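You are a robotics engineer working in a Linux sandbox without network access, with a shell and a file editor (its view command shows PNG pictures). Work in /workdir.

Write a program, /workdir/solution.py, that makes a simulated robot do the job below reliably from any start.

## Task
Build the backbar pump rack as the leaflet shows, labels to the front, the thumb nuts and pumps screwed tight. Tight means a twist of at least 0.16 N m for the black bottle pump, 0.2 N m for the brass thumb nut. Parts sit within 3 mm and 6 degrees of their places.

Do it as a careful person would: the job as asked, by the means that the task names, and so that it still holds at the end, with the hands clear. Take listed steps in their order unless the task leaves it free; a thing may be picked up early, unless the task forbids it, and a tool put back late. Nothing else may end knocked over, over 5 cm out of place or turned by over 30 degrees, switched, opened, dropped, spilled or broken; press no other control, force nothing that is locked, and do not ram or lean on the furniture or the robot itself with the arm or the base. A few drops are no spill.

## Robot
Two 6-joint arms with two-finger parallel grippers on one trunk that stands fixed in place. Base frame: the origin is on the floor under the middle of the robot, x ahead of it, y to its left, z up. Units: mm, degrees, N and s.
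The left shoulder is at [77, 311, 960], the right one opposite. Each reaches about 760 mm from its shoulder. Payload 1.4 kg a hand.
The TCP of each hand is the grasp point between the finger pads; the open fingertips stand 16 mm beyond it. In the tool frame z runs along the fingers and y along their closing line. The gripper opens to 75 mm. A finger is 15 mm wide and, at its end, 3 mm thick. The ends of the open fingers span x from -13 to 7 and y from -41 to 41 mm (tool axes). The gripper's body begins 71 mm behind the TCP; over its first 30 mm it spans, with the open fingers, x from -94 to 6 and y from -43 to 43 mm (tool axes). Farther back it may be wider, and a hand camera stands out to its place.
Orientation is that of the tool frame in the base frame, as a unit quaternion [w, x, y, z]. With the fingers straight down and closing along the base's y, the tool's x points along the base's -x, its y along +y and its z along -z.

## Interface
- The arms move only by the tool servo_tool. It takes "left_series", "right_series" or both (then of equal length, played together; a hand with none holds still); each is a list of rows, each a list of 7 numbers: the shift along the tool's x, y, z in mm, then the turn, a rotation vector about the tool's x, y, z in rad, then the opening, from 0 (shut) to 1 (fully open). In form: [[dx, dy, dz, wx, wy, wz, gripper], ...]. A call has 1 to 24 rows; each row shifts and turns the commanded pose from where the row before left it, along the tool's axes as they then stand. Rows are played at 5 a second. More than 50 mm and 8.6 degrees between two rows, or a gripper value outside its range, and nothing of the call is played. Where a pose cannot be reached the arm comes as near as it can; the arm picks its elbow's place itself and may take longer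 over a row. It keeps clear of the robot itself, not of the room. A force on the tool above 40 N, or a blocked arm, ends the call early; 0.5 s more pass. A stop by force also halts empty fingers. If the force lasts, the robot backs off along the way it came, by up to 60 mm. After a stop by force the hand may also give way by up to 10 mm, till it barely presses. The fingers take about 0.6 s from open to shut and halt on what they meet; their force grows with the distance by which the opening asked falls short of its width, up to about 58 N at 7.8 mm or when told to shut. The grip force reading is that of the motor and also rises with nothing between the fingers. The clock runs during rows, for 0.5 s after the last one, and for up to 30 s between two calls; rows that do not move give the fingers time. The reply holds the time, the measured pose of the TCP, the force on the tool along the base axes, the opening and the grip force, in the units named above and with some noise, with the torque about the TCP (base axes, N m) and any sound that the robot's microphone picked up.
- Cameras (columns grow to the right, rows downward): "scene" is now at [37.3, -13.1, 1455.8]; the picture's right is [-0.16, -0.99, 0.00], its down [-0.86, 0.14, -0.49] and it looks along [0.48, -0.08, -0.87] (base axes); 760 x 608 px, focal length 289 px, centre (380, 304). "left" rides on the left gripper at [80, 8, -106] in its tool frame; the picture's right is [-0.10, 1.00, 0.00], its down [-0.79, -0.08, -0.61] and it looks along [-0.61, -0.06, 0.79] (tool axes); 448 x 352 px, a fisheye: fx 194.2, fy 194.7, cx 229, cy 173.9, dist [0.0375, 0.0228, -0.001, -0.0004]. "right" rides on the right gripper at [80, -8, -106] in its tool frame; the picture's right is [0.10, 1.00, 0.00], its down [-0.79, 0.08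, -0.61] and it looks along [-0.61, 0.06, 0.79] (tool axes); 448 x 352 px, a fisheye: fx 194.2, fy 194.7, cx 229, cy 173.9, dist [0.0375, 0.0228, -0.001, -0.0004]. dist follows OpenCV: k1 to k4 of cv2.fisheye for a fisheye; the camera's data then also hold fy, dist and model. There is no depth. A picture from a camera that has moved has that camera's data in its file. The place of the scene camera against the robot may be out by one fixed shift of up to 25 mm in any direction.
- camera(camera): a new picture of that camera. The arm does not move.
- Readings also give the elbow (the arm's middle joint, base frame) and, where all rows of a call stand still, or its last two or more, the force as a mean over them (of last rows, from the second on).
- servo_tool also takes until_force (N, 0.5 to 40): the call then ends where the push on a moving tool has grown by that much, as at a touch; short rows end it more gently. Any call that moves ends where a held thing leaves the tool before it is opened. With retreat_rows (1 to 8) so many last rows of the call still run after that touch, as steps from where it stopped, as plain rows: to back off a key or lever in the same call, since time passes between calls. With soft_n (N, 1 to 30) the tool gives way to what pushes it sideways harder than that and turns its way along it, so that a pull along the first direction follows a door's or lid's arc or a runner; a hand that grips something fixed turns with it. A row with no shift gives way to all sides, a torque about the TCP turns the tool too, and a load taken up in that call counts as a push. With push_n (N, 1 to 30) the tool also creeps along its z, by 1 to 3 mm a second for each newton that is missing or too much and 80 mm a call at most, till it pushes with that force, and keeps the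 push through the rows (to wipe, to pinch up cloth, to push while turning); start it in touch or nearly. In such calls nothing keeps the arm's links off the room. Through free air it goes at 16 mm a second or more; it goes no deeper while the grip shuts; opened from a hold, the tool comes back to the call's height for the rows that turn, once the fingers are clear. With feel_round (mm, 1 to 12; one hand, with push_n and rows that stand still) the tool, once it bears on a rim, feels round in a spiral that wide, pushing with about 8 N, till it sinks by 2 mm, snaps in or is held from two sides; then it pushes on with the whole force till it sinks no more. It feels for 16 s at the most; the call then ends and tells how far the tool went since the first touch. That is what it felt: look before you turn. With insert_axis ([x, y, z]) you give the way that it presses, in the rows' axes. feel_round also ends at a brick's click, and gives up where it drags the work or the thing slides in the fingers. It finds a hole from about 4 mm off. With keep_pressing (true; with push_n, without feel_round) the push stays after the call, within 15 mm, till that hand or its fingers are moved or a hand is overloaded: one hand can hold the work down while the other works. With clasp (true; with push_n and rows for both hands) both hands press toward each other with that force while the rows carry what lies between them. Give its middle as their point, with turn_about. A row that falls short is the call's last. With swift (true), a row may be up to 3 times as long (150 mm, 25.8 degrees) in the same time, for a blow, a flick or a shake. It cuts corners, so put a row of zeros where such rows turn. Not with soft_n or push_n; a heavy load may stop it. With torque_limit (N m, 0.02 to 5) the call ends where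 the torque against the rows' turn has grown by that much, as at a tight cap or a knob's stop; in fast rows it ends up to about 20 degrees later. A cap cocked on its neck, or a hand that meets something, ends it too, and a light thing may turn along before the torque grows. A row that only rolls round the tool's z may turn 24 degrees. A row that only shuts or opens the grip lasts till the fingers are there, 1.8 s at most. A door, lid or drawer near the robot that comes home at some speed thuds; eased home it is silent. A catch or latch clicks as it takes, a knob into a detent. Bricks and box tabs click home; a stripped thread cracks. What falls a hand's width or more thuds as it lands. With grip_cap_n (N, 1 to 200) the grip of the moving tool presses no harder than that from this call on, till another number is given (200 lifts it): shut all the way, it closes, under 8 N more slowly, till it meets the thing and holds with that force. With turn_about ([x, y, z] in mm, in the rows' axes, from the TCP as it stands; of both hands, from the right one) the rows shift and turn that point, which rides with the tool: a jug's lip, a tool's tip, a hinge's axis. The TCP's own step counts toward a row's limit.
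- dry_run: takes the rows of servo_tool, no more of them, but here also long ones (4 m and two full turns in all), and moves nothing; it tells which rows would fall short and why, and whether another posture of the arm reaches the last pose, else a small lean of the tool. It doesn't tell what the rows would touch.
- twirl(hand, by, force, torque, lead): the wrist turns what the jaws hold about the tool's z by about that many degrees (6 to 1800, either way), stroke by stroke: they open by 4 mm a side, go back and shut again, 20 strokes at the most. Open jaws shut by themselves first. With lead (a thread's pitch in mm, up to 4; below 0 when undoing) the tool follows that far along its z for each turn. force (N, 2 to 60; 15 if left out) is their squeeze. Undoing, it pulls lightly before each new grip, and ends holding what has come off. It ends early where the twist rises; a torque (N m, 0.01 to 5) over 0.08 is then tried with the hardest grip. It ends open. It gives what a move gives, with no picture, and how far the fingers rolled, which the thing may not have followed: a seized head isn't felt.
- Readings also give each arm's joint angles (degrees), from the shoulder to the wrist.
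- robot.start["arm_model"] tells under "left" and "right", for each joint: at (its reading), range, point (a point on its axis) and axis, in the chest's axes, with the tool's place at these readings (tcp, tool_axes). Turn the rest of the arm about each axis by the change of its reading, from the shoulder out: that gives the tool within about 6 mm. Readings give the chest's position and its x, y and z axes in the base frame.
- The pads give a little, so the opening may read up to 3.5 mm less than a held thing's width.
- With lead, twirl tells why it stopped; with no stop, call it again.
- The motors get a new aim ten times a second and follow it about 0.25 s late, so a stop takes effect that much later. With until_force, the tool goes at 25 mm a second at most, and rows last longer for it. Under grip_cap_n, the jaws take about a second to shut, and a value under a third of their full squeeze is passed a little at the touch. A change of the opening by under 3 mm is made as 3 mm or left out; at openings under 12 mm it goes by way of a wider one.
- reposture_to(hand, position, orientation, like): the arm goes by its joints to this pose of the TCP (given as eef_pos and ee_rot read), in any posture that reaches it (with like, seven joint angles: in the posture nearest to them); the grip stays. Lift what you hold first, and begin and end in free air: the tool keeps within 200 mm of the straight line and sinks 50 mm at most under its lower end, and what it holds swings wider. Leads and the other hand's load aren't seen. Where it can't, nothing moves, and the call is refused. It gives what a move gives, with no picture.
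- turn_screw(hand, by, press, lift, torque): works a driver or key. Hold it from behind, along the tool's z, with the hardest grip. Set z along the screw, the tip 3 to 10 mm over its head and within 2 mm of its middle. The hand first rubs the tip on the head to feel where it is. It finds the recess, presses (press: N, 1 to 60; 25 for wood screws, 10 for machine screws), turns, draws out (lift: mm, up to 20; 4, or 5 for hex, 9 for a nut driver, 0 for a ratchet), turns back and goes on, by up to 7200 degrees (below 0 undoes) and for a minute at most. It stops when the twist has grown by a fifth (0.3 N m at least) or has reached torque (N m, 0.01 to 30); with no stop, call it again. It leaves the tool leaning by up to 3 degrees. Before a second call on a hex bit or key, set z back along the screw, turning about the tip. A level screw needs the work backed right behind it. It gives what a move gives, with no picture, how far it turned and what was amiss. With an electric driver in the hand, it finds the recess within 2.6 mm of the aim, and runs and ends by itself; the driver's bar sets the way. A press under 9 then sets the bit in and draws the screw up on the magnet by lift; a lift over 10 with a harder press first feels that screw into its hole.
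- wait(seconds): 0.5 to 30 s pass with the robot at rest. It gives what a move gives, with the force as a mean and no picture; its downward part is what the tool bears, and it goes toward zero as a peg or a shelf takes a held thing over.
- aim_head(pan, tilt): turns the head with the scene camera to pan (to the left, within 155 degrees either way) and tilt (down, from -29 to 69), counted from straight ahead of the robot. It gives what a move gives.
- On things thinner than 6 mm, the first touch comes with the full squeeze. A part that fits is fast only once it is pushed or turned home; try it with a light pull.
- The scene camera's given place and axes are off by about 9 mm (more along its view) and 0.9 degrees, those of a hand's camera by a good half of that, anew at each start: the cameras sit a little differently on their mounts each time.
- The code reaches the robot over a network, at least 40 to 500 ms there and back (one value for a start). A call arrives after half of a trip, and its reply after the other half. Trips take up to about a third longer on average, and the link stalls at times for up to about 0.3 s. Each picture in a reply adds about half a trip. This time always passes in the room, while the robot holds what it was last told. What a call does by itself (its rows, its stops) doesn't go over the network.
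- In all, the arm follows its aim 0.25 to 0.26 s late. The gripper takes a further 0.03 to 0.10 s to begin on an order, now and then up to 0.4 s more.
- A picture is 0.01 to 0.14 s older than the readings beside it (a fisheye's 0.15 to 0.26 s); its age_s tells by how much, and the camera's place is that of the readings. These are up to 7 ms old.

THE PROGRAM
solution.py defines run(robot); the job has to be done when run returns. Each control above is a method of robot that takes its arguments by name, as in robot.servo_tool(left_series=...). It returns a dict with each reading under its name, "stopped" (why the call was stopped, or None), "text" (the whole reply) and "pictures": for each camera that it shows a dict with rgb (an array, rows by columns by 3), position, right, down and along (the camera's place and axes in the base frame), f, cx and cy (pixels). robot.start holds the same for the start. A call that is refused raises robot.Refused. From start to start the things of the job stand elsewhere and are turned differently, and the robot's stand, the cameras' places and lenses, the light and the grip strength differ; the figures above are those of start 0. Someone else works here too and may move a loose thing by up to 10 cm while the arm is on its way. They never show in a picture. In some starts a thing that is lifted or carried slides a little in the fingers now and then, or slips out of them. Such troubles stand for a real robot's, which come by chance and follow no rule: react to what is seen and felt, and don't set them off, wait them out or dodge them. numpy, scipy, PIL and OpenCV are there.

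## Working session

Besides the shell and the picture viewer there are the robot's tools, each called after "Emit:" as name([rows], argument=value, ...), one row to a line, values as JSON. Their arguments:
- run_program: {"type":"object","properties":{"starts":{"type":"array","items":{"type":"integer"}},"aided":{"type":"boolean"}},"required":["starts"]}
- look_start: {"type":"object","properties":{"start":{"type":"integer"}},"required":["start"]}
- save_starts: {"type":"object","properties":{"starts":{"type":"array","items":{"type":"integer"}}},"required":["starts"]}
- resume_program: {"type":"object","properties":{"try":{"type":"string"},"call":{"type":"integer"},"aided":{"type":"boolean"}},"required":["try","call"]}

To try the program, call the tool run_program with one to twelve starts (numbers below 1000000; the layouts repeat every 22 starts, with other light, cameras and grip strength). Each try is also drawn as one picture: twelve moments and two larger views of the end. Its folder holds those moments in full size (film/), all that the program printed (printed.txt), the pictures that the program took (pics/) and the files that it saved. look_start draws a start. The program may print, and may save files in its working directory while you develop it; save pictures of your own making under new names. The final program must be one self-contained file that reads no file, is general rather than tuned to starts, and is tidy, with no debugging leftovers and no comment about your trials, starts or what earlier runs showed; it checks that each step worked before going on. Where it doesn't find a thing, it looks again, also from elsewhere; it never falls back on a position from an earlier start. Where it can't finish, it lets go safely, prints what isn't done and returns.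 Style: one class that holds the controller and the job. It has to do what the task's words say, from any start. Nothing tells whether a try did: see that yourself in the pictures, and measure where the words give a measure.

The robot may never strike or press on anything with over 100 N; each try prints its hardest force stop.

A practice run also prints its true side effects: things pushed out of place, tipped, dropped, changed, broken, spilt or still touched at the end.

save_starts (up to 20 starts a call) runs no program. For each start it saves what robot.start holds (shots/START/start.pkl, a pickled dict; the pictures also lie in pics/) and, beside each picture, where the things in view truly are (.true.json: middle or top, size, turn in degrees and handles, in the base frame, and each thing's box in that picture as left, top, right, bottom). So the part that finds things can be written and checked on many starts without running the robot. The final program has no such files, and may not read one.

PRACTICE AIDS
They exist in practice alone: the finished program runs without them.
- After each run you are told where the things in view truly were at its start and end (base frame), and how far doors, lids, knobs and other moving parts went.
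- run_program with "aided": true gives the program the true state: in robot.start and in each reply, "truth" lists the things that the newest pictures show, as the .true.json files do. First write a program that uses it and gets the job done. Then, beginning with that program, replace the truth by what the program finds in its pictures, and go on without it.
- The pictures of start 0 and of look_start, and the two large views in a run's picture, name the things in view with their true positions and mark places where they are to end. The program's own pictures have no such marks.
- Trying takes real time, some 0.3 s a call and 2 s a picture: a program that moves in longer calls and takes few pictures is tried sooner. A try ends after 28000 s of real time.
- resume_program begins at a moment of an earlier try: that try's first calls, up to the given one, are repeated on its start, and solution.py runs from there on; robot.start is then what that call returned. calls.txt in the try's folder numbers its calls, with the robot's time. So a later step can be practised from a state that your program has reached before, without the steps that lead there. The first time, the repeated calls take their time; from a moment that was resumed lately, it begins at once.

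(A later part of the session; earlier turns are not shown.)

```bash
cd /workdir; cat tools/n7.py; for s in 46 48 53 55; do echo "=== $s"; awk '/=== STEP 6/,/=== STEP 9/' runs/040_start$s/log.txt | grep -E "STEP|touched|stage|twisted|pulled|entered|DONE|TROUBLE" | cut -c1-210; done
```

```text
import glob,re,sys
for f in sorted(glob.glob('/workdir/runs/0[34][4604]_start*/log.txt')):
    if not re.search('034|036|040',f): continue
    txt=open(f).read()
    for blk in re.split(r'(?==== STEP)',txt):
        m=re.search(r'DONE \d+ (pump \d) (\[.*?\]) <(.*?) y(-?\d+) t\d+> <.*? y(-?\d+) t',blk)
        if not m: continue
        y,b=int(m[4]),int(m[5]);rel=(y-b+90)%180-90
        L=blk.split('\n');i=max(k for k,l in enumerate(L) if ' entered ' in l);j=max(k for k,l in enumerate(L[:i]) if ' touched ' in l)
        t=re.search(r'touched (\d+) \[.*?\] \S+ \[(.*?)\] \[(.*?)\]',L[j])
        st=[re.search(r'stage (\S+) \[(.*?)\]',l) for l in L[j:i] if ' stage ' in l]
        s0=re.search(r'stroke 0 \d+ \[.*?\] \S+ \S+ <\S+ \S+ (\d+) y(-?\d+)',blk)
        stops=re.findall(r'stroke (\d+) \d+ \[.*?\] (\S+) (\S+) <\S+ \S+ \d+ y(-?\d+).*?stroke turned (\S+) (True|False)',blk,re.S)
        hand=re.search(r'plan pump \d (\w+)',blk)[1];sw=re.findall(r'sweep (\w+)',blk)[-1]
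        print(f.split('/')[3][:3],f.split('start')[1][:2],'%4d'%rel,'*' if abs(rel)>6 else ' ',hand[0],sw[0],'touch',t[1],t[2].split(),t[3].split()[1],'|',[(float(s[1]),s[2].split()[2]) for s in st],'s0',s0 and (s0[1],(int(s0[2])-b+90)%180-90),'|',[((int(s[3])-b+90)%180-90,round(float(s[4])),s[5][0],round(float(s[2]))) for s in stops[-3:]])
=== 46
=== STEP 6 ['pump 1', 'pump 2', 'pump 3']
806 1485 touched 0 [-0.7  0. ] 0.21 [-1.55  0.09 -2.78] [-0.09  1.16 -0.27 -0.09 -0.16  0.04]
807 1487 stage -45.71 [ 0.6  -1.06 -2.04] [-0.26  0.79 -0.75  1.12 -0.42 -0.56]
808 1490 stage -0.17 [ 1.22 -1.99 -0.72] [ 0.1   0.65 -0.15  0.63  0.56  0.53]
809 1492 stage -45.89 [ 1.51 -2.14 -2.05] [-0.25  0.47 -0.27  1.1  -0.22 -0.51]
809 1492 twisted [ 1.51 -2.14 -2.05]
810 1493 pulled 9.5 1.72 [-1.3, -0.2, -4.1]
810 1493 entered 0 [ 1.36 -0.38 -3.12]
DONE 1648 pump 3 [  0.     0.     0.    -0.     0.   -51.99] <560 -56 831 y-106 t0> <566 -58 809 y89 t0>
=== STEP 7 ['pump 1', 'pump 2', 'pump 3']
911 1698 touched 0 [-0.7  0. ] 0.34 [-1.41 -0.2  -3.7 ] [ 0.08  1.07 -0.35  0.41  0.32 -0.07]
912 1700 stage -44.99 [0.95 0.2  0.05] [-0.26  0.99 -0.47  0.46 -0.9  -0.51]
913 1702 stage -0.54 [-0.36 -1.54 -0.42] [ 0.16  1.19 -1.17  1.3   0.91  0.86]
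914 1705 stage -44.87 [ 0.54  0.27 -0.72] [-0.28  1.17 -1.13  1.21 -0.97 -0.64]
914 1705 twisted [ 0.54  0.27 -0.72]
915 1706 pulled 9.5 2.16 [0.3, -1.5, -6.0]
915 1706 entered 0 [-1.   -0.58 -2.26]
DONE 1879 pump 2 [-0.    0.    0.   -0.   -0.   -0.55] <560 14 830 y-89 t0> <566 14 809 y91 t0>
=== STEP 8 ['pump 1', 'pump 2', 'pump 3']
1033 1927 touched 0 [-0.7  0. ] 0.22 [ 0.06 -0.65 -3.6 ] [-0.01  0.75  0.03  0.28  0.04 -0.  ]
1034 1930 stage -45.39 [ 0.86  0.21 -0.59] [-0.22  0.84 -0.65  0.8  -0.69 -0.83]
1035 1932 stage -0.04 [ 0.54 -0.74 -0.31] [ 0.26  0.88 -0.61  0.67  0.74  0.32]
1036 1934 stage -45.67 [ 0.64  0.43 -0.66] [-0.12  0.95 -1.09  1.37 -0.38 -0.59]
1036 1934 twisted [ 0.64  0.43 -0.66]
1037 1936 pulled 9.5 1.79 [1.9, -1.8, -3.3]
1037 1936 entered 0 [ 0.35  0.54 -2.47]
DONE 2079 pump 1 [ 0.   -0.    0.01 -0.   -0.    1.15] <560 86 830 y-89 t0> <566 86 809 y91 t0>
=== STEP 9 ['pan']
=== 48
=== STEP 6 ['pump 1', 'pump 2', 'pump 3']
435 852 touched 0 [-0.7  0. ] 0.36 [-0.8   0.23 -3.47] [-0.05  0.93 -0.15  0.23 -0.09 -0.  ]
436 854 stage -44.67 [ 0.17  0.64 -1.34] [-0.29  1.04 -1.06  1.13 -1.07 -0.57]
437 857 stage -0.27 [ 0.45  0.79 -1.09] [ 0.29  0.97 -0.89  1.01  0.74  0.67]
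438 859 stage -44.95 [ 0.93  0.57 -1.33] [-0.1   0.84 -0.83  1.14 -0.51 -0.47]
438 859 twisted [ 0.93  0.57 -1.33]
439 860 pulled 9.5 2.28 [0.1, -1.7, -7.0]
439 860 entered 0 [-1.08  0.62 -2.52]
DONE 996 pump 2 [ 0.    0.    0.01 -0.    0.    1.52] <557 -9 830 y-89 t0> <563 -9 809 y-90 t0>
=== STEP 7 ['pump 1', 'pump 2', 'pump 3']
524 1049 touched 0 [-0.7  0. ] 0.21 [-0.97  0.17 -3.7 ] [-0.03  0.85 -0.48  0.51  0.2  -0.04]
525 1052 stage -45.09 [-0.61 -1.92  0.74] [-0.4   1.28 -1.68  1.65 -0.74 -0.94]
526 1054 stage -0.33 [ 0.07 -1.48 -0.31] [ 0.23  0.61 -0.46  0.48  1.16  0.45]
527 1056 stage -45.48 [ 0.23 -2.01  0.35] [-0.24  0.74 -0.75  0.89 -0.23 -0.61]
527 1056 twisted [ 0.23 -2.01  0.35]
528 1058 pulled 9.5 1.69 [-2.7, -0.2, -8.4]
528 1058 entered 0 [ 0.6  -1.79 -1.65]
DONE 1185 pump 3 [ 0.   -0.    0.03 -0.    0.    4.08] <558 63 831 y-87 t0> <564 63 809 y-90 t0>
=== STEP 8 ['pump 1', 'pump 2', 'pump 3']
616 1224 touched 0 [-0.7  0. ] 0.5 [-1.11  0.64 -2.84] [ 0.03  1.    0.01  0.01  0.05 -0.01]
617 1227 stage -45.35 [ 2.99 -1.3  -1.43] [-0.27  0.61 -0.39  1.11 -0.56 -0.45]
618 1229 stage -0.13 [ 1.38 -1.44 -1.44] [ 0.2   0.77 -0.59  0.92  0.94  0.33]
619 1231 stage -45.06 [ 2.79 -1.   -0.74] [-0.26  0.79 -0.55  1.2  -0.66 -0.73]
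619 1231 twisted [ 2.79 -1.   -0.74]
620 1232 pulled 9.5 1.48 [-2.5, -0.3, -8.2]
620 1232 entered 0 [ 0.43  0.96 -2.11]
DONE 1384 pump 1 [ -0.     0.     0.    -0.    -0.   -14.04] <560 137 831 y-104 t0> <566 135 809 y90 t0>
=== STEP 9 ['pan']
=== 53
=== STEP 6 ['pump 1', 'pump 2', 'pump 3']
504 1004 touched 0 [-0.7  0. ] 0.45 [-1.15  0.16 -0.64] [ 0.    1.12 -0.2   0.01 -0.01 -0.01]
513 1017 touched 1 [-0.7  0. ] 0.48 [-0.58  0.07 -1.98] [-0.03  0.79  0.03 -0.25  0.01  0.03]
514 1020 stage -45.94 [-0.39  0.17 -1.74] [-0.29  0.69 -0.88  0.63 -0.48 -0.64]
515 1022 stage 0.05 [-0.92 -0.56 -1.4 ] [ 0.17  0.77 -1.02  0.76  0.42  0.28]
516 1024 stage -46.02 [-0.66 -0.28 -1.96] [-0.38  0.66 -0.81  0.54 -0.59 -0.4 ]
516 1024 twisted [-0.66 -0.28 -1.96]
517 1026 pulled 9.5 0.63 [-0.6, 0.1, -3.7]
517 1026 entered 1 [-1.62 -0.73 -3.31]
DONE 1175 pump 3 [ -0.     0.    -0.     0.     0.   -51.62] <558 -156 831 y-103 t0> <564 -158 809 y90 t0>
=== STEP 7 ['pump 1', 'pump 2', 'pump 3']
612 1228 touched 0 [-0.7  0. ] 0.3 [-1.22  0.43 -3.83] [ 0.01  0.88 -0.02  0.01  0.07 -0.11]
613 1231 stage -45.36 [ 0.94  0.14 -0.57] [-0.3   0.94 -0.58  0.58 -0.75 -0.25]
614 1234 stage -0.14 [ 0.05 -0.99 -0.38] [ 0.31  0.99 -0.77  0.89  0.73  0.19]
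615 1236 stage -45.24 [ 0.75 -0.39 -0.55] [-0.37  1.15 -1.29  1.56 -0.87 -0.44]
615 1236 twisted [ 0.75 -0.39 -0.55]
616 1237 pulled 9.5 1.39 [-0.2, -0.2, -3.1]
616 1237 entered 0 [-0.73  0.45 -2.99]
DONE 1405 pump 2 [-0.    0.    0.01  0.    0.    1.12] <559 -86 830 y-88 t0> <565 -86 809 y91 t0>
=== STEP 8 ['pump 1', 'pump 2', 'pump 3']
733 1458 touched 0 [-0.7  0. ] 0.16 [-0.91 -0.15 -3.45] [-0.    0.97 -0.23 -0.02  0.25 -0.11]
734 1461 stage -45.2 [ 1.13 -0.38 -0.66] [-0.26  0.88 -0.96  0.68 -0.51 -0.35]
735 1463 stage -0.46 [ 0.38 -1.24  0.16] [ 0.23  1.18 -1.39  1.04  0.85  0.55]
736 1466 stage -45.28 [ 1.15 -0.31 -0.15] [-0.23  0.97 -1.02  0.69 -0.43 -0.26]
736 1466 twisted [ 1.15 -0.31 -0.15]
737 1467 pulled 9.5 1.59 [1.7, -2.8, -7.6]
737 1467 entered 0 [-0.16 -0.12 -2.  ]
DONE 1617 pump 1 [ 0.    0.    0.02  0.   -0.    2.26] <560 -14 830 y-88 t0> <566 -14 809 y-89 t0>
=== STEP 9 ['pan']
=== 55
=== STEP 6 ['pump 1', 'pump 2', 'pump 3']
839 1833 touched 0 [-0.7  0. ] 0.21 [-0.69 -0.06 -3.38] [ 0.09  1.06 -0.27 -0.02 -0.01  0.02]
840 1836 stage -46.63 [-0.84 -1.22 -1.6 ] [-0.25  1.   -0.8   0.69 -0.24 -0.54]
841 1839 stage -0.17 [-1.38 -0.82 -0.56] [ 0.16  1.5  -1.69  1.47  0.53  0.35]
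842 1841 stage -46.38 [-0.98 -1.74 -1.32] [-0.35  1.15 -1.06  1.01 -0.51 -0.81]
842 1841 twisted [-0.98 -1.74 -1.32]
843 1843 pulled 9.5 1.72 [0.1, -0.5, -3.2]
843 1843 entered 0 [ 0.58 -2.19 -2.98]
DONE 2000 pump 3 [  0.     0.     0.     0.    -0.   -12.39] <559 -56 831 y-102 t0> <565 -57 809 y-89 t0>
=== STEP 7 ['pump 1', 'pump 2', 'pump 3']
927 2063 touched 0 [-0.7  0. ] 0.59 [-0.79 -1.23 -3.99] [ 0.01  0.86 -0.17  0.27  0.2  -0.09]
928 2066 stage -42.89 [-0.42 -1.51 -0.5 ] [-0.5   1.1  -1.18  1.43 -1.23 -0.61]
929 2069 stage -0.29 [ 0.19 -2.16 -0.23] [ 0.25  0.85 -0.5   0.77  0.73  0.58]
930 2072 stage -43.12 [ 0.37 -0.97 -0.75] [-0.27  0.89 -0.86  1.21 -0.71 -0.54]
930 2072 twisted [ 0.37 -0.97 -0.75]
931 2073 pulled 9.5 2.17 [-1.9, -0.4, -4.3]
931 2073 entered 0 [ 0.81 -1.25 -2.57]
DONE 2291 pump 1 [ 0.   -0.    0.02 -0.   -0.    2.85] <559 14 830 y-87 t0> <565 15 809 y91 t0>
=== STEP 8 ['pump 1', 'pump 2', 'pump 3']
1047 2345 touched 0 [-0.7  0. ] 0.42 [-1.27  0.37 -2.99] [ 0.03  1.49 -0.86  0.7  -0.03  0.02]
1048 2348 stage -42.99 [-0.63 -0.19 -1.22] [-0.5   1.22 -1.    0.67 -0.88 -0.01]
1049 2350 stage -0.62 [ 0.72 -0.06 -0.18] [ 0.18  1.19 -0.89  0.93  0.53  1.16]
1050 2353 stage -43.06 [-0.5  -0.11 -0.99] [-0.46  1.38 -1.31  1.03 -0.81  0.07]
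1050 2353 twisted [-0.5  -0.11 -0.99]
1051 2355 pulled 9.5 1.6 [1.2, -1.7, -3.7]
1051 2355 entered 0 [-2.08 -1.2  -2.39]
DONE 2574 pump 2 [ -0.     0.     0.     0.     0.   -34.62] <559 86 830 y-85 t0> <565 87 809 y91 t0>
=== STEP 9 ['pan']
```

```bash
cd /workdir; cat src/45_grips.py; for s in 13 14 3; do echo "=== $s"; awk '/MODE \(.(reset|back|plain)/,/=== STEP 8/' runs/041_start$s/log.txt | grep -E "STEP|touched|stage|twisted|pulled|entered|DONE|TROUBLE|FAILED" | cut -c1-200 | head -12; done
```

```text
# ------------------------------------------------------------------ how parts are handled

PAD = np.array([0, 0, 8.0])  # the middle of the fingers' pads; a tilted finger ends about 10 lower
TILTS, ALL_TILTS, ROUND = np.r_[-25, np.arange(15, 86, 5.0)], np.arange(-180, 180, 10.0), np.arange(-180, 180, 7.5)


# A point of a part for the middle of the pads, the azimuths of the tool, the part's width there, how much
# wider the fingers open, a penalty, by how much the whole hand leans about the part's y, and how far the
# pads go past the point.
Hold = collections.namedtuple("Hold", "point azimuths width play penalty lean past", defaults=(0, 0, 0))


class Handling:
    """The grips for a kind of part, and the heights by which it is taken and put.

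    lift takes the part clear of where it lies, depth is the way from the mouth of its place to its seat, and
    slack its room in that mouth. over is the height of what else it passes above the mouth, tail how far it
    reaches below its origin, fall how far above its seat it may be let go, and aside how far it has to be
    drawn back for the camera to see past it. short is by how much it is aimed short of its place, and
    slide how far it may slide in the fingers. A part with a thread has a torque, a pitch and so many turns.
    One that stands has to be upright before it is taken to its place; one that topples can't be left upright.
    relay is the handling by which it is left somewhere for a new grip, upright or in one of its other rests.
    twins are the turns that leave its outline as it is.
    """

    def __init__(self, shape, holds, lift, depth, slack, force, tilt=42, stands=True, over=0.0, tail=0.0,
                 topples=False, fall=4.0, aside=0.0, short=0.4, slide=7.0, torque=None, pitch=0, turns=0, relay_holds=(), rests=(), twins=()):
        self.shape, self.lift, self.depth, self.slack, self.force, self.stands = SHAPES[shape], lift, depth, slack, force, stands
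        self.over, self.tail, self.fall, self.aside, self.short, self.slide = over, tail, fall, aside, short, slide
        self.torque, self.pitch, self.turns, self.topples = torque, pitch, turns, topples
        self.rests, self.twins = np.array([np.eye(4), *rests]), np.array([np.eye(4), *twins])
        relay = self.relay = copy.copy(self)
        relay.depth, relay.over, relay.slack, relay.fall, relay.torque = 0, 0, 2, 7, None
        self.set_grips(holds, TILTS, ((TILTS - tilt) / 17) ** 2)
        relay.set_grips([hold._replace(azimuths=[a for a in hold.azimuths if a % 15 == 0]) for hold in (*holds, *relay_holds)],
                        ALL_TILTS, np.minimum(((ALL_TILTS - tilt) / 17) ** 2, 4))

    def set_grips(self, holds, tilts, costs):
        rows = np.array([(*hold.point, azimuth, tilt, cost, *hold[2:])
                         for hold in holds for azimuth in hold.azimuths for tilt, cost in zip(tilts, costs)])
        x, y, z, azimuths, tilts, costs, self.widths, plays, penalties, leans, past = rows.T
        self.grips = shift(x, y, z) @ turn(1, leans) @ turn(2, azimuths) @ shift(past) @ pointing(0, tilts) @ shift(*-PAD)
        self.openings, self.penalties = self.widths + plays, penalties + costs

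    def closing(self):
        """For each grip, whether the gripper keeps clear of the part till it closes."""
        def gap(grip, opening):
            gripper = Part("gripper", gripper_shape(round(opening)), np.eye(4))
            return clearance([gripper], [grip], [Part("load", self.shape, np.eye(4))], floor=False)[0]

        return np.array([gap(grip, width + 4) > 0.5 and gap(grip, opening) > 0.5
                         for grip, width, opening in zip(self.grips, self.widths, self.openings)])

    def from_above(self, pose):
        """For each grip, whether it can close on the part at a pose, from above and with a fairly level closing line."""
        back, across, along = (pose[2, :3] @ self.grips[:, :3, :3]).T
        return self.closing & (back < 0.75) & (np.abs(across) < 0.85) & (along < 0)

    def rise(self, pose):
        """How far up the part has to go from a pose to be free."""
        return self.lift + self.tail * upright(pose)


def lying(height, middle, rolls):
    """Rests with a part's axis level at a height, rolled about it."""
    return shift(z=height) @ turn(1, 90) @ turn(2, np.array(rolls, float)) @ shift(z=-middle)


def flipped(height, *axes):
    return [shift(z=height / 2) @ turn(axis, 180) @ shift(z=-height / 2) for axis in axes]


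ALONG, SQUARE = (-90, 90), (-180, -90, 0, 90)
HANDLING = {
    "bottle": Handling("green bottle", [Hold((0, 0, 112), ROUND, 23, 22, past=4), Hold((0, 0, 112), ROUND, 23, 9, 6, past=4)],
                       30, BLOCK_TOP - BASE_TOP, 1.5, 45, fall=8, rests=lying(23.2, 58, SQUARE), twins=[turn(2, 90)],
                       relay_holds=[Hold((0, 0, z), SQUARE, 46.4, play, abs(z - 55) / 8 - play / 3 - past / 3, past=past)
                                    for z in (20, 40, 60, 80) for play, past in ((9, 2), (18, 2), (9, -13))]
                       + [Hold((0, 0, 112), ROUND, 23, 9, 10, past=-3)]),
    "keeper": Handling("keeper", [Hold((0, y, z - abs(lean) / 7), ALONG, 40, 12, abs(y) / 25 + abs(lean) / 10 + 3 * (z - 7.2), lean)
                                  for y in (-108, -36, 0, 36, 108) for lean in (-15, -8, 0, 8, 15) for z in (7.2, 11)[:1 + (lean == 0)]],
                       25, STUD_TOP - POST_TOP, 1.1, 50, tilt=35, stands=False,
                       over=BASE_TOP + NECK_TOP - STUD_TOP, fall=7, aside=65, twins=flipped(PLATE, 1)),
    "nut": Handling("nut", [Hold((0, 0, 12.5), ROUND, 25.5, 16)], 25, STUD_TOP - POST_TOP - PLATE, 1.0, 50, stands=False,
                    short=1.1, slide=3.5, torque=0.32, pitch=1, turns=6.3, rests=[*flipped(13, 1), *lying(12.7, 9, ROUND[::4])],
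                    relay_holds=[Hold((0, 0, z), ROUND, 25.5, play, 5 - play / 3) for z in (1.9, 9) for play in (7, 14)]),
    "pump": Handling("pump", [Hold((0, 0, 13.2), ROUND, 32, 16)], 12, NECK_TOP - COLLAR_SEAT, 1.2, 45, stands=False, tail=TUBE,
                     short=0.7, torque=0.27, pitch=3, turns=3, rests=lying(16, -10, (-120, 120)),
                     relay_holds=[Hold((0, 0, 13.2), ROUND, 32, 7, 4), Hold((0, 0, 38), ROUND, 22.6, 12, 4)]
                     + [Hold((0, 0, z), ROUND, 4.6, 14, 4) for z in (-40, -80)]),
    "pan": Handling("pan", [Hold((0, side * 98.5, 14.7), (0, 180), 2.5, 9, 3) for side in (-1, 1)]
                    + [Hold((side * 23.2, y, 14.7), ALONG, 2.5, 9, abs(y) / 40) for side in (-1, 1) for y in (-60, -30, 0, 30, 60)]
                    + [Hold((0, y, 14.7), ALONG, 49, 9, abs(y) / 40 - 2) for y in (-70, -40, 0, 40, 70)], 25, 9, 1.7, 40,
                    fall=3, twins=flipped(15.6, 1)),
    "grate": Handling("grate", [Hold((0, 0, 22.5), ROUND, 12.4, 16)], 25, 13.6, 1.7, 40),
    "tag": Handling("green tag", [Hold((0, 0, 27), (0, 180), 50, 12), Hold((0, 0, 27), ALONG, 5, 12, 5),
                                  Hold((0, 0, 27), (0, 180), 50, 12, 6, past=-7.6)],
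                    25, RAIL_TOP - BASE_TOP, 0.8, 25, stands=False, topples=True, rests=lying(2.3, 18, (0, 180)), twins=flipped(36, 0),
                    relay_holds=[Hold((x, 0, z), (0, 180), 50, 12, 1) for x in (-8.7, 0, 8.7) for z in (12, 24)]
                    + [Hold((x, y, 18), ALONG, 36, 12, 2, 90) for x in (-8.7, 8.7) for y in (-12, 12)]),
}
# How much a part has to stand out by its colour where only some of its edges are seen.
VIVID = {"bottle": 0.25, "keeper": 1.0, "nut": 0.35, "pump": 0.2, "pan": 1.0, "grate": 0.1, "tag": 0.1}


def kind_of(name):
    return next(kind for kind in HANDLING if kind in name)


FIRST_TWIST = 45.0  # by which a thread is started
RELAY_COST = 6.0  # what one more change of grip takes from a plan's worth
GRAZING_COST = 20.0  # and what it takes if a finger may brush something
STEP = 7.5  # between the grips round a part
RAISED = shift(z=8)  # open fingers go round a part this much higher, over its neighbours
JITTER = (0.25, 0.25, 0.25, 0.05, 0.05, 0.05)  # how far one picture's camera may be from where it is reckoned
PLAY = (0.3, 0.3, 0.1, 0.05, 0.05, 0.15)  # how far a part may have shifted in the rack since the last picture
Plan = collections.namedtuple("Plan", "name hand grip width opening goal worth")


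def copy_of(part):
    return Part(part.name, part.shape, part.pose)


def landing_spots(how):
    """Where to try a part, ahead of and beside the middle of its place, the likeliest first.

    The camera judges distance worst, and a part that is pressed on a rim slides ahead by itself.
    """
    spots = grid(1.3 * np.arange(-3, 4), 1.0 * np.arange(-2, 3)) * max(how.slack, 1)
    spots = spots[np.argsort(np.linalg.norm(spots / [2.1, 1], axis=1) + 0.01 * spots[:, 0])]
    return np.r_[spots[:1], spots[:5], spots[:21]] - [how.short, 0]


def nozzle_zone(tool):
    """The angles from straight ahead between which a pump's nozzle is in the way of a closing finger."""
    return 1.37 * (180 - lean_of(tool)) - 14, 150


def first_grip(tools, pump):
    """The first of some tool poses, but for the last, at which the fingers close clear of a pump's nozzle."""
    ahead, (low, high) = (inverse(pump) @ tools[:-1])[:, :3, 2], nozzle_zone(tools[0])
    angle = np.abs(np.degrees(np.arctan2(ahead[:, 1], -ahead[:, 0])))
    return np.minimum(angle - low, high - angle).clip(0).argmin()


def assembly_steps():
    """For each step of the leaflet: the like parts that will do, the part that takes one, and its seats on that."""
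    row, any_way = list(zip(COLOURS, (PITCH, 0, -PITCH))), turn(2, np.arange(0, 360, 30))
    rolled = np.concatenate([shift(POCKET_X, 0, POST_TOP + roll / 4) @ turn(1, -roll) @ EITHER_WAY for roll in (0, 6)])
    return [*(([f"{colour} bottle"], "rack", shift(POCKET_X, y, BASE_TOP) @ EITHER_WAY) for colour, y in row),
            (["keeper"], "rack", rolled),
            *((["nut 1", "nut 2"], "rack", shift(POCKET_X, y, POST_TOP + PLATE) @ any_way) for y in (POST_Y, -POST_Y)),
            *((["pump 1", "pump 2", "pump 3"], f"{COLOURS[i]} bottle", shift(z=COLLAR_SEAT)[None]) for i in (2, 1, 0)),
            (["pan"], "rack", shift(PAN_X, 0, BASE_TOP) @ EITHER_WAY),
            (["grate"], "pan", shift(z=2) @ EITHER_WAY),
            *(([f"{colour} tag"], "rack", shift(SLOT_X, y, BASE_TOP) @ EITHER_WAY) for colour, y in row)]


=== 13
FAILED something holds the left arm up
=== STEP 8 ['pump 1', 'pump 2', 'pump 3']
=== 14
FAILED something holds the left arm up
=== STEP 8 ['pump 1', 'pump 2', 'pump 3']
=== 3
```

```bash
cd /workdir; python3 tools/n7.py | grep -E "^040" | cut -c1-260
```

```text
040 42    3   l r touch 0 ['-1.16', '0.', '-4.36'] 0.79 | [(-45.59, '-0.19'), (-0.27, '0.11'), (-45.83, '-0.4')] s0 ('839', -46) | [(15, 112, 'F', 31), (83, 77, 'T', 31), (1, 1, 'T', 31)]
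040 42    0   l l touch 0 ['-1.14', '0.2', '-3.08'] 1.03 | [(-44.67, '-1.01'), (-0.12, '-0.64'), (-44.52, '-0.82')] s0 ('839', -46) | [(-57, 60, 'F', 30), (64, 57, 'T', 30), (2, 1, 'T', 30)]
040 42    1   l l touch 0 ['-0.97', '-0.02', '-3.43'] 1.11 | [(-44.1, '-0.87'), (-0.31, '-0.57'), (-44.12, '-0.77')] s0 ('839', -46) | [(-37, 90, 'F', 31), (54, 45, 'T', 31), (5, 2, 'T', 31)]
040 43    1   l r touch 0 ['-1.2', '0.21', '-3.75'] 0.97 | [(-45.15, '-0.96'), (-0.37, '-0.46'), (-45.21, '-1.12')] s0 ('839', -46) | [(-66, 52, 'F', 31), (64, 60, 'T', 31), (-1, 1, 'T', 31)]
040 43   -1   l r touch 0 ['-1.76', '-0.52', '-4.'] 0.92 | [(-46.56, '-1.52'), (-0.45, '-0.21'), (-46.56, '-1.39')] s0 ('839', -46) | [(-77, 96, 'T', 31), (5, 3, 'T', 31), (0, 28, 'T', 37)]
040 43    2   l l touch 0 ['-1.24', '0.45', '-3.77'] 1.11 | [(-44.1, '-1.15'), (-0.32, '-0.6'), (-44.1, '-1.07')] s0 ('839', -43) | [(-35, 105, 'F', 31), (40, 30, 'T', 31), (5, 3, 'T', 31)]
040 44    1   l r touch 0 ['-1.12', '0.21', '-4.03'] 1.01 | [(-44.53, '-0.69'), (-0.18, '0.34'), (-44.4, '-0.35')] s0 ('839', -46) | [(11, 113, 'F', 31), (85, 85, 'T', 31), (-2, 1, 'T', 31)]
040 44    3   l l touch 0 ['-0.7', '-0.13', '-3.94'] 0.96 | [(-44.89, '0.23'), (-0.26, '-0.05'), (-45.05, '-0.2')] s0 ('839', -45) | [(-75, 83, 'F', 31), (23, 16, 'T', 31), (3, 1, 'T', 31)]
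040 44   -1   l l touch 0 ['-0.82', '-0.03', '-1.91'] 1.17 | [(-44.55, '-2.23'), (-0.39, '-1.73'), (-44.67, '-2.4')] s0 ('839', -45) | [(80, 67, 'F', 31), (13, 13, 'T', 31), (-3, 0, 'T', 30)]
040 46  -15 * l r touch 0 ['-1.55', '0.09', '-2.78'] 1.16 | [(-45.71, '-2.04'), (-0.17, '-0.72'), (-45.89, '-2.05')] s0 ('839', -45) | [(-58, 120, 'F', 31), (4, 17, 'T', 42), (-16, 0, 'T', 31)]
040 46    0   l l touch 0 ['-1.41', '-0.2', '-3.7'] 1.07 | [(-44.99, '0.05'), (-0.54, '-0.42'), (-44.87, '-0.72')] s0 ('839', -45) | [(47, 22, 'F', 30), (26, 23, 'T', 30), (-1, 0, 'T', 31)]
040 46    0   l l touch 0 ['0.06', '-0.65', '-3.6'] 0.75 | [(-45.39, '-0.59'), (-0.04, '-0.31'), (-45.67, '-0.66')] s0 ('839', -45) | [(-72, 90, 'F', 30), (19, 17, 'T', 31), (-1, 0, 'T', 30)]
040 48    1   l r touch 0 ['-0.8', '0.23', '-3.47'] 0.93 | [(-44.67, '-1.34'), (-0.27, '-1.09'), (-44.95, '-1.33')] s0 ('839', -45) | [(20, 120, 'F', 31), (81, 79, 'T', 31), (-2, 1, 'T', 30)]
040 48    3   l l touch 0 ['-0.97', '0.17', '-3.7'] 0.85 | [(-45.09, '0.74'), (-0.33, '-0.31'), (-45.48, '0.35')] s0 ('839', -46) | [(-50, 75, 'F', 31), (58, 50, 'T', 30), (5, 3, 'T', 31)]
040 48  -14 * l l touch 0 ['-1.11', '0.64', '-2.84'] 1. | [(-45.35, '-1.43'), (-0.13, '-1.44'), (-45.06, '-0.74')] s0 ('839', -44) | [(85, 60, 'F', 31), (35, 50, 'T', 30), (-17, 0, 'T', 31)]
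040 50    2   l r touch 0 ['-1.35', '-0.3', '-3.74'] 0.92 | [(-45.47, '-0.89'), (-0.22, '-0.8'), (-45.41, '-0.96')] s0 ('839', -44) | [(-58, 120, 'F', 31), (4, 1, 'T', 42), (1, 0, 'T', 42)]
040 50    0   l l touch 0 ['-1.65', '0.79', '-3.81'] 0.85 | [(-44.32, '-1.56'), (-0.68, '-0.86'), (-44.36, '-1.55')] s0 ('839', -44) | [(46, 22, 'F', 30), (37, 37, 'T', 31), (-4, 0, 'T', 31)]
040 50    2   l l touch 0 ['-1.2', '-0.26', '-3.23'] 0.94 | [(-44.98, '-0.96'), (-0.27, '-0.51'), (-45.2, '-0.85')] s0 ('839', -45) | [(81, 60, 'F', 31), (23, 19, 'T', 31), (-1, 0, 'T', 30)]
040 52    0   l r touch 0 ['-0.66', '-0.38', '-4.57'] 0.7 | [(-44.69, '-0.12'), (-0.2, '0.02'), (-44.7, '-0.68')] s0 ('839', -45) | [(-4, 105, 'F', 31), (73, 70, 'T', 30), (1, 0, 'T', 30)]
040 52    3   l l touch 0 ['-1.14', '-1.06', '-2.13'] 1.17 | [(-44.24, '-1.23'), (-0.31, '-0.79'), (-44.21, '-0.5')] s0 ('839', -44) | [(-78, 82, 'F', 30), (20, 13, 'T', 31), (2, 1, 'T', 30)]
040 52    4   l l touch 0 ['-1.13', '0.32', '-3.13'] 0.93 | [(-44.32, '-0.41'), (-0.56, '0.22'), (-44.35, '-0.49')] s0 ('839', -44) | [(77, 60, 'F', 30), (18, 15, 'T', 31), (0, 0, 'T', 30)]
040 53  -13 * l r touch 1 ['-0.58', '0.07', '-1.98'] 0.79 | [(-45.94, '-1.74'), (0.05, '-1.4'), (-46.02, '-1.96')] s0 ('839', -45) | [(-73, 97, 'F', 31), (10, 18, 'T', 30), (-12, 1, 'T', 42)]
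040 53    1   l l touch 0 ['-1.22', '0.43', '-3.83'] 0.88 | [(-45.36, '-0.57'), (-0.14, '-0.38'), (-45.24, '-0.55')] s0 ('839', -45) | [(40, 22, 'F', 30), (18, 13, 'T', 30), (1, 1, 'T', 31)]
040 53    1   l l touch 0 ['-0.91', '-0.15', '-3.45'] 0.97 | [(-45.2, '-0.66'), (-0.46, '0.16'), (-45.28, '-0.15')] s0 ('839', -46) | [(80, 67, 'F', 31), (14, 12, 'T', 31), (-1, 0, 'T', 30)]
040 55  -13 * l r touch 0 ['-0.69', '-0.06', '-3.38'] 1.06 | [(-46.63, '-1.6'), (-0.17, '-0.56'), (-46.38, '-1.32')] s0 ('839', -46) | [(9, 112, 'F', 31), (76, 90, 'T', 31), (-17, 0, 'T', 31)]
040 55    2   l l touch 0 ['-0.79', '-1.23', '-3.99'] 0.86 | [(-42.89, '-0.5'), (-0.29, '-0.23'), (-43.12, '-0.75')] s0 ('839', -44) | [(-78, 82, 'F', 30), (21, 12, 'T', 31), (4, 2, 'T', 31)]
040 55    4   l l touch 0 ['-1.27', '0.37', '-2.99'] 1.49 | [(-42.99, '-1.22'), (-0.62, '-0.18'), (-43.06, '-0.99')] s0 ('839', -43) | [(-58, 53, 'F', 31), (46, 36, 'T', 31), (5, 2, 'T', 31)]
040 58    1   l r touch 0 ['-1.48', '0.22', '-3.1'] 0.95 | [(-44.62, '-0.95'), (-0.2, '-0.23'), (-44.73, '-0.89')] s0 ('839', -45) | [(-60, 112, 'F', 31), (9, 7, 'T', 42), (0, 0, 'T', 42)]
040 58    2   l l touch 0 ['-1.15', '-0.15', '-4.35'] 0.89 | [(-45.07, '-0.43'), (-0.26, '0.19'), (-44.88, '-0.28')] s0 ('839', -45) | [(41, 22, 'F', 30), (21, 15, 'T', 30), (1, 2, 'T', 31)]
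040 58    0   l l touch 0 ['-0.44', '-0.14', '-3.9'] 0.87 | [(-45.28, '-0.55'), (-0.21, '-0.49'), (-45.25, '-0.68')] s0 ('839', -45) | [(-72, 90, 'F', 30), (19, 13, 'T', 31), (1, 1, 'T', 30)]
040 60    0   l r touch 0 ['-1.27', '-0.24', '-3.16'] 0.99 | [(-45.44, '-1.93'), (-0.21, '-0.2'), (-45.5, '-1.82')] s0 ('839', -44) | [(11, 29, 'F', 40), (3, 1, 'T', 41), (3, 3, 'T', 41)]
040 60    2   l l touch 0 ['-0.87', '0.08', '-3.09'] 0.86 | [(-44.62, '-0.37'), (-0.62, '-0.24'), (-44.39, '-0.79')] s0 ('839', -45) | [(-48, 98, 'F', 31), (35, 26, 'T', 31), (3, 1, 'T', 31)]
040 60    2   l l touch 0 ['-1.44', '0.14', '-3.29'] 0.95 | [(-43.1, '-0.25'), (-0.49, '-0.35'), (-43.09, '-0.16')] s0 ('839', -44) | [(-39, 90, 'F', 31), (52, 40, 'T', 31), (7, 2, 'T', 31)]
040 62    0   r r touch 0 ['-0.52', '-0.95', '-3.82'] 0.72 | [(-43.94, '-1.03'), (-0.2, '-0.52'), (-44.01, '-0.9')] s0 ('839', -47) | [(1, 90, 'F', 31), (-89, 88, 'T', 31), (-1, 0, 'T', 31)]
040 62   -1   r r touch 0 ['-1.69', '-1.04', '-3.35'] 0.82 | [(-44.12, '-0.7'), (-0.28, '-0.5'), (-44.23, '-0.97')] s0 ('839', -46) | [(11, 90, 'F', 31), (-79, 94, 'T', 31), (1, 2, 'T', 31)]
040 62    2   r r touch 0 ['-1.81', '-0.35', '-3.87'] 0.81 | [(-44.41, '-0.79'), (-0.11, '0.04'), (-43.98, '-0.85')] s0 ('841', -45) | [(-38, 105, 'F', 31), (37, 34, 'T', 31), (-2, 0, 'T', 31)]
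```

```bash
cd /workdir; for d in runs/041_start*; do awk '/MODE/{m=$0} /touched/{t=$0} /stage rock/{print m, "|", t; print "      ", $0} /stage twist/{if (m ~ /fix/) print "      ", $0} /DONE/{if (m ~ /fix/) print "      ", $0}' $d/log.txt | sed -e 's/MODE (.fix., 2) |//' | cut -c1-140 | paste - - - - | awk '{$1=$1};1' | sed -E 's/[0-9]+ [0-9]+ (touched|stage)/\1/g' | cut -c1-330; done
```

```text
touched 0 [-0.7 0. ] 0.54 [-1.52 0.25 -4.18] [-0.06 1. -0.51 -0.02 -0.1 -0.06] stage rock 1.96 [ 0.15 -0.19 -4.51] [ 0.27 1.45 -1.33 1.26 0.55 0.4 ] stage twist -45.08 [ 0.25 -2.49 -3.97] [-0.4 0.92 -0.89 1.06 -0.51 -0.75] DONE 830 pump 3 ('fix', 2) 3 <561 -157 830 y-88 t0> <567 -157 809 y90 t0>
touched 0 [-0.7 0. ] 0.29 [-0.97 -0.4 -3.86] [ 0.02 1.14 -0.2 -0.1 0.18 -0.26] stage rock 1.88 [-0.45 -1.94 -4.31] [ 0.21 1.42 -0.52 0.13 0.76 0.34] stage twist -44.93 [ 0.11 -1.49 -4.37] [-0.1 1.22 -0.89 0.45 -0.32 -0.55] DONE 1295 pump 1 ('fix', 2) 4 <561 -14 831 y-85 t0> <567 -13 809 y91 t0>
touched 0 [-0.7 0. ] 0.16 [-1.11 -0.06 -3.98] [-0.06 0.95 -0.34 -0.03 0.17 -0.29] stage rock 1.71 [ 0.91 -1.98 -3.57] [ 0.2 1.22 -0.6 0.85 0.68 0.51] stage twist -44.77 [ 0.63 -3.21 -3.77] [-0.33 0.98 -0.87 0.71 -0.52 -0.97] DONE 664 pump 3 ('fix', 2) -220 <561 -58 831 y-83 t0> <567 -57 809 y-89 t0>
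touched 0 [-0.7 0. ] 0.58 [-2.08 0.39 -3.08] [ 0.03 1.24 -0.27 0.04 0.25 0.07] stage rock 1.85 [-2.37 -0.18 -3.55] [ 0.26 1.56 -0.45 0.12 0.92 0.43] stage twist -44.52 [-2.41 0.85 -3.76] [-0.12 1.19 -0.61 0.41 -0.62 -0.67] DONE 1127 pump 2 ('fix', 2) 3 <561 87 831 y-87 t0> <567 87 809 y91 t0>
touched 0 [-0.7 0. ] 0.3 [-0.45 -0.33 -2.23] [-0. 0.8 -0.06 -0.2 -0.11 0.07] stage rock 2.26 [-0.24 -1.12 -4.1 ] [ 0.27 0.87 -0.18 -0.16 0.35 0.05] stage twist -44.84 [-0.85 -0.87 -4.64] [-0.17 0.93 -1. 0.69 -0.44 -0.77] DONE 603 pump 3 ('fix', 2) 3 <561 -57 830 y-86 t0> <567 -57 809 y-89 t0>
touched 0 [-0.7 0. ] 0.5 [-0.84 -0.34 -4.57] [-0. 0.86 -0.01 -0.02 0.11 -0.03] stage rock 2.16 [ 0.65 -1.19 -4.14] [ 0.12 1.34 -0.43 0.41 0.31 0.22] stage twist -44.82 [ 0.67 -1.84 -4.56] [-0.26 0.94 -0.55 0.43 -0.3 -0.86] DONE 960 pump 2 ('fix', 2) 6 <561 86 831 y-84 t0> <567 87 809 y91 t0>
touched 1 [-0.7 0. ] 0.31 [-0.52 -0.16 -1.78] [ 0.14 1.15 -0.42 0.33 0.21 0.14] stage rock 1.91 [-1.06 -1.29 -3.83] [ 0.2 1.19 -0.74 0.37 0.87 0.49] stage twist -44.88 [-1.03 -1.73 -4.11] [-0.25 1.04 -1.15 1.14 -0.46 -0.57] DONE 563 pump 3 ('fix', 2) 5 <561 -58 831 y-85 t0> <567 -57 809 y91 t0>
touched 0 [-0.7 0. ] 0.29 [-0.98 -0.36 -3.51] [-0.06 0.99 -0.14 -0.03 0.15 0.09] stage rock 2.21 [ 0.56 -1.14 -4.05] [ 0.23 1.23 -0.38 0.08 0.66 0.31] stage twist -44.48 [ 0.26 -0.68 -4.26] [-0.28 1.19 -0.96 0.4 -0.75 -0.93] DONE 966 pump 1 ('fix', 2) 3 <561 86 830 y-86 t0> <567 87 809 y-89 t0>
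touched 0 [-0.7 0. ] 0.61 [-0.38 -0.04 -3.05] [ 0.01 1. -0.16 -0.05 -0.03 -0.03] stage rock 2.1 [ 0.17 -0.7 -4.93] [ 0.19 1.11 -0.59 0.51 0.38 0.38] stage twist -44.74 [-0.31 -1.4 -4.96] [-0.26 1.2 -1.33 1.31 -0.51 -1.09] DONE 555 pump 3 ('fix', 2) 7 <561 -58 831 y-83 t0> <567 -57 809 y92 t0>
touched 0 [-0.7 0. ] 0.25 [-0.85 0.03 -3.67] [-0.02 1.01 -0.21 0.13 0.06 -0.06] stage rock 2.11 [-0.3 -0.06 -4.81] [ 0.12 1.51 -0.99 0.64 0.25 0.39] stage twist -44.76 [ 0.48 0.81 -5.03] [-0.12 1.1 -0.72 0.3 -0.68 -0.46] DONE 976 pump 2 ('fix', 2) 1 <561 87 831 y-88 t0> <567 87 809 y-89 t0>
touched 0 [-0.7 0. ] 0.66 [-1.84 0.79 -3.44] [-0.03 1.14 -0.71 0.65 -0.08 0.09] stage rock 2.22 [-1.09 0.37 -4.61] [ 0.21 1.44 -1. 1.08 0.35 0.31] stage twist -44.86 [-1.5 0.43 -4.89] [-0.26 1.43 -1.75 1.85 -0.49 -0.65] DONE 620 pump 3 ('fix', 2) 3 <561 43 830 y-87 t0> <567 43 809 y-89 t0>
touched 0 [-0.7 0. ] 0.51 [-0.86 -0.97 -4.81] [-0.01 0.93 -0.26 0.32 0.07 -0.08] stage rock 1.89 [ 0.91 -2.05 -4.89] [ 0.35 1.41 -0.46 0.3 0.74 0.33] stage twist -44.57 [ 0.08 -1.65 -5.26] [-0.21 1.17 -0.71 0.16 -0.67 -0.75] DONE 1130 pump 1 ('fix', 2) 1 <561 187 831 y-88 t0> <567 187 809 y91 t0>
touched 0 [-0.7 0. ] 0.67 [-1.2 -0.22 -4.27] [-0.12 1.34 -0.98 0.36 0.3 -0.03] stage rock 2.38 [-0.29 0.61 -6.1 ] [ 0.07 1.65 -1.86 1.59 0.09 0.49] stage twist -45.01 [-1.24 -1.43 -5.36] [-0.46 1.37 -1.32 1.01 -0.42 -0.61] DONE 702 pump 3 ('fix', 2) -195 <561 -157 831 y-83 t0> <567 -157 809 y91 t0>
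touched 0 [-0.7 0. ] 0.49 [-1.29 0.78 -4.03] [ 0.1 0.95 -0.08 -0.23 0.09 0.04] stage rock 1.67 [-1.39 -1.05 -4.62] [ 0.17 1.27 -0.28 -0.13 0.54 0.61] stage twist -44.53 [-0.84 0.57 -4.99] [-0.15 1.17 -0.87 0.35 -0.79 -0.52] DONE 1179 pump 1 ('fix', 2) 4 <561 -14 830 y-85 t0> <567 -13 809 y-89 t0>
touched 0 [-0.7 0. ] 0.6 [-2.37 0.91 -3.65] [-0.04 1.26 -0.86 0.73 0.34 0.5 ] stage rock 2.02 [-2.17 0.18 -4.47] [ 0.06 1.35 -0.95 0.96 0.33 0.95] stage twist -44.41 [-0.37 1.02 -4.62] [-0.34 0.96 -0.81 1. -0.83 -0.4 ] DONE 1320 pump 3 ('fix', 2) 3 <561 -57 831 y-87 t0> <567 -57 809 y91 t0>
touched 0 [-0.7 0. ] 0.21 [-1.15 0.43 -2.86] [ 0. 1.08 -0.54 0.35 -0.15 0.15] stage rock 1.79 [ 0.35 -0.67 -4.74] [ 0.25 1.24 -1.22 1.28 0.61 0.74] stage twist -44.59 [ 0.72 -1.31 -4.52] [-0.15 1. -1.1 1. -0.49 -0.88] DONE 489 pump 3 ('fix', 2) 5 <561 -8 831 y-85 t0> <567 -7 809 y-89 t0>
touched 0 [-0.7 0. ] 0.22 [-0.61 -0.11 -5.07] [ 0.02 0.75 -0.13 0.18 -0.06 0.08] stage rock 2.09 [ 1.03 -0.74 -6.24] [ 0.21 1.41 -0.68 0.54 0.41 0.48] stage twist -44.72 [ 1.56 -1.52 -5.39] [-0.14 0.87 -0.23 -0.09 -0.28 -0.84] DONE 890 pump 2 ('fix', 2) -37 <561 137 830 y-87 t0> <567 137 809 y91 t0>
touched 0 [-0.7 0. ] 0.27 [-0.39 0.14 -3.49] [-0.08 0.9 -0.12 0.16 -0.1 -0.02] stage rock 1.93 [-0.21 -0.08 -4.48] [ 0.24 1.5 -0.98 0.65 0.64 0.28] stage twist -44.8 [ 0.99 -0.07 -4.7 ] [-0.2 0.8 -0.27 0.2 -0.62 -0.66] DONE 647 pump 3 ('fix', 2) -204 <562 -8 831 y-84 t0> <568 -7 809 y91 t0>
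touched 0 [-0.7 0. ] 0.25 [-0.47 0.51 -4.13] [-0. 0.9 -0.06 0.24 -0.12 -0.09] stage rock 1.88 [-0.13 0.06 -5.22] [ 0.11 1.4 -0.32 0.1 0.61 0.32] stage twist -44.76 [-0.22 0.03 -4.78] [-0.28 0.96 -0.13 -0.14 -0.97 -0.55] DONE 1035 pump 1 ('fix', 2) 4 <561 137 831 y-85 t0> <567 137 809 y91 t0>
touched 1 [-0.7 0. ] 0.3 [-0.46 0.16 -3.85] [-0. 0.84 -0.19 -0.19 0.05 -0.03] stage rock 2.04 [-0.42 -1.6 -4.5 ] [ 0.24 1.03 -0.36 -0.11 0.76 0.15] stage twist -44.73 [ 0.21 -1.87 -4.75] [-0.24 0.74 -0.63 0.35 -0.56 -0.87] DONE 606 pump 3 ('fix', 2) 1 <561 -57 830 y-89 t0> <567 -57 809 y-90 t0>
touched 0 [-0.7 0. ] 0.48 [-1.15 0.01 -4.18] [ 0.16 0.88 -0.16 -0.16 0.13 0.07] stage rock 1.9 [-0.81 -1.23 -4.3 ] [ 0.14 1.39 -0.87 0.36 0.43 0.49] stage twist -44.65 [ 0.24 -0.2 -4.38] [-0.12 0.88 -0.73 0.34 -0.5 -0.68] DONE 1129 pump 1 ('fix', 2) 1 <561 87 831 y-88 t0> <567 87 809 y-89 t0>
touched 0 [-0.7 0. ] 0.2 [-1.03 -0.33 -2.86] [ 0.06 1.13 -0.42 0.07 0.34 -0.17] stage rock 2.16 [-0.28 -1.23 -3.29] [ 0.28 1.39 -1.08 0.99 0.38 0.04] stage twist -45.0 [ 0.58 -2.45 -3.65] [-0.27 0.77 -0.47 0.58 -0.31 -0.46] DONE 672 pump 3 ('fix', 2) 3 <561 -157 830 y-87 t0> <567 -157 809 y91 t0>
touched 0 [-0.7 0. ] 0.37 [-1.19 -0.04 -4.45] [-0.05 0.9 -0.05 0.11 0.18 -0.22] stage rock 1.78 [ 0.7 -0.94 -5.01] [ 0.34 1.39 -0.81 1.02 0.77 0.42] stage twist -45.06 [ 1.5 -2.23 -5.14] [-0.27 1. -0.82 1.06 -0.18 -0.61] DONE 1068 pump 1 ('fix', 2) 2 <561 -13 830 y-88 t0> <567 -13 809 y-89 t0>
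```

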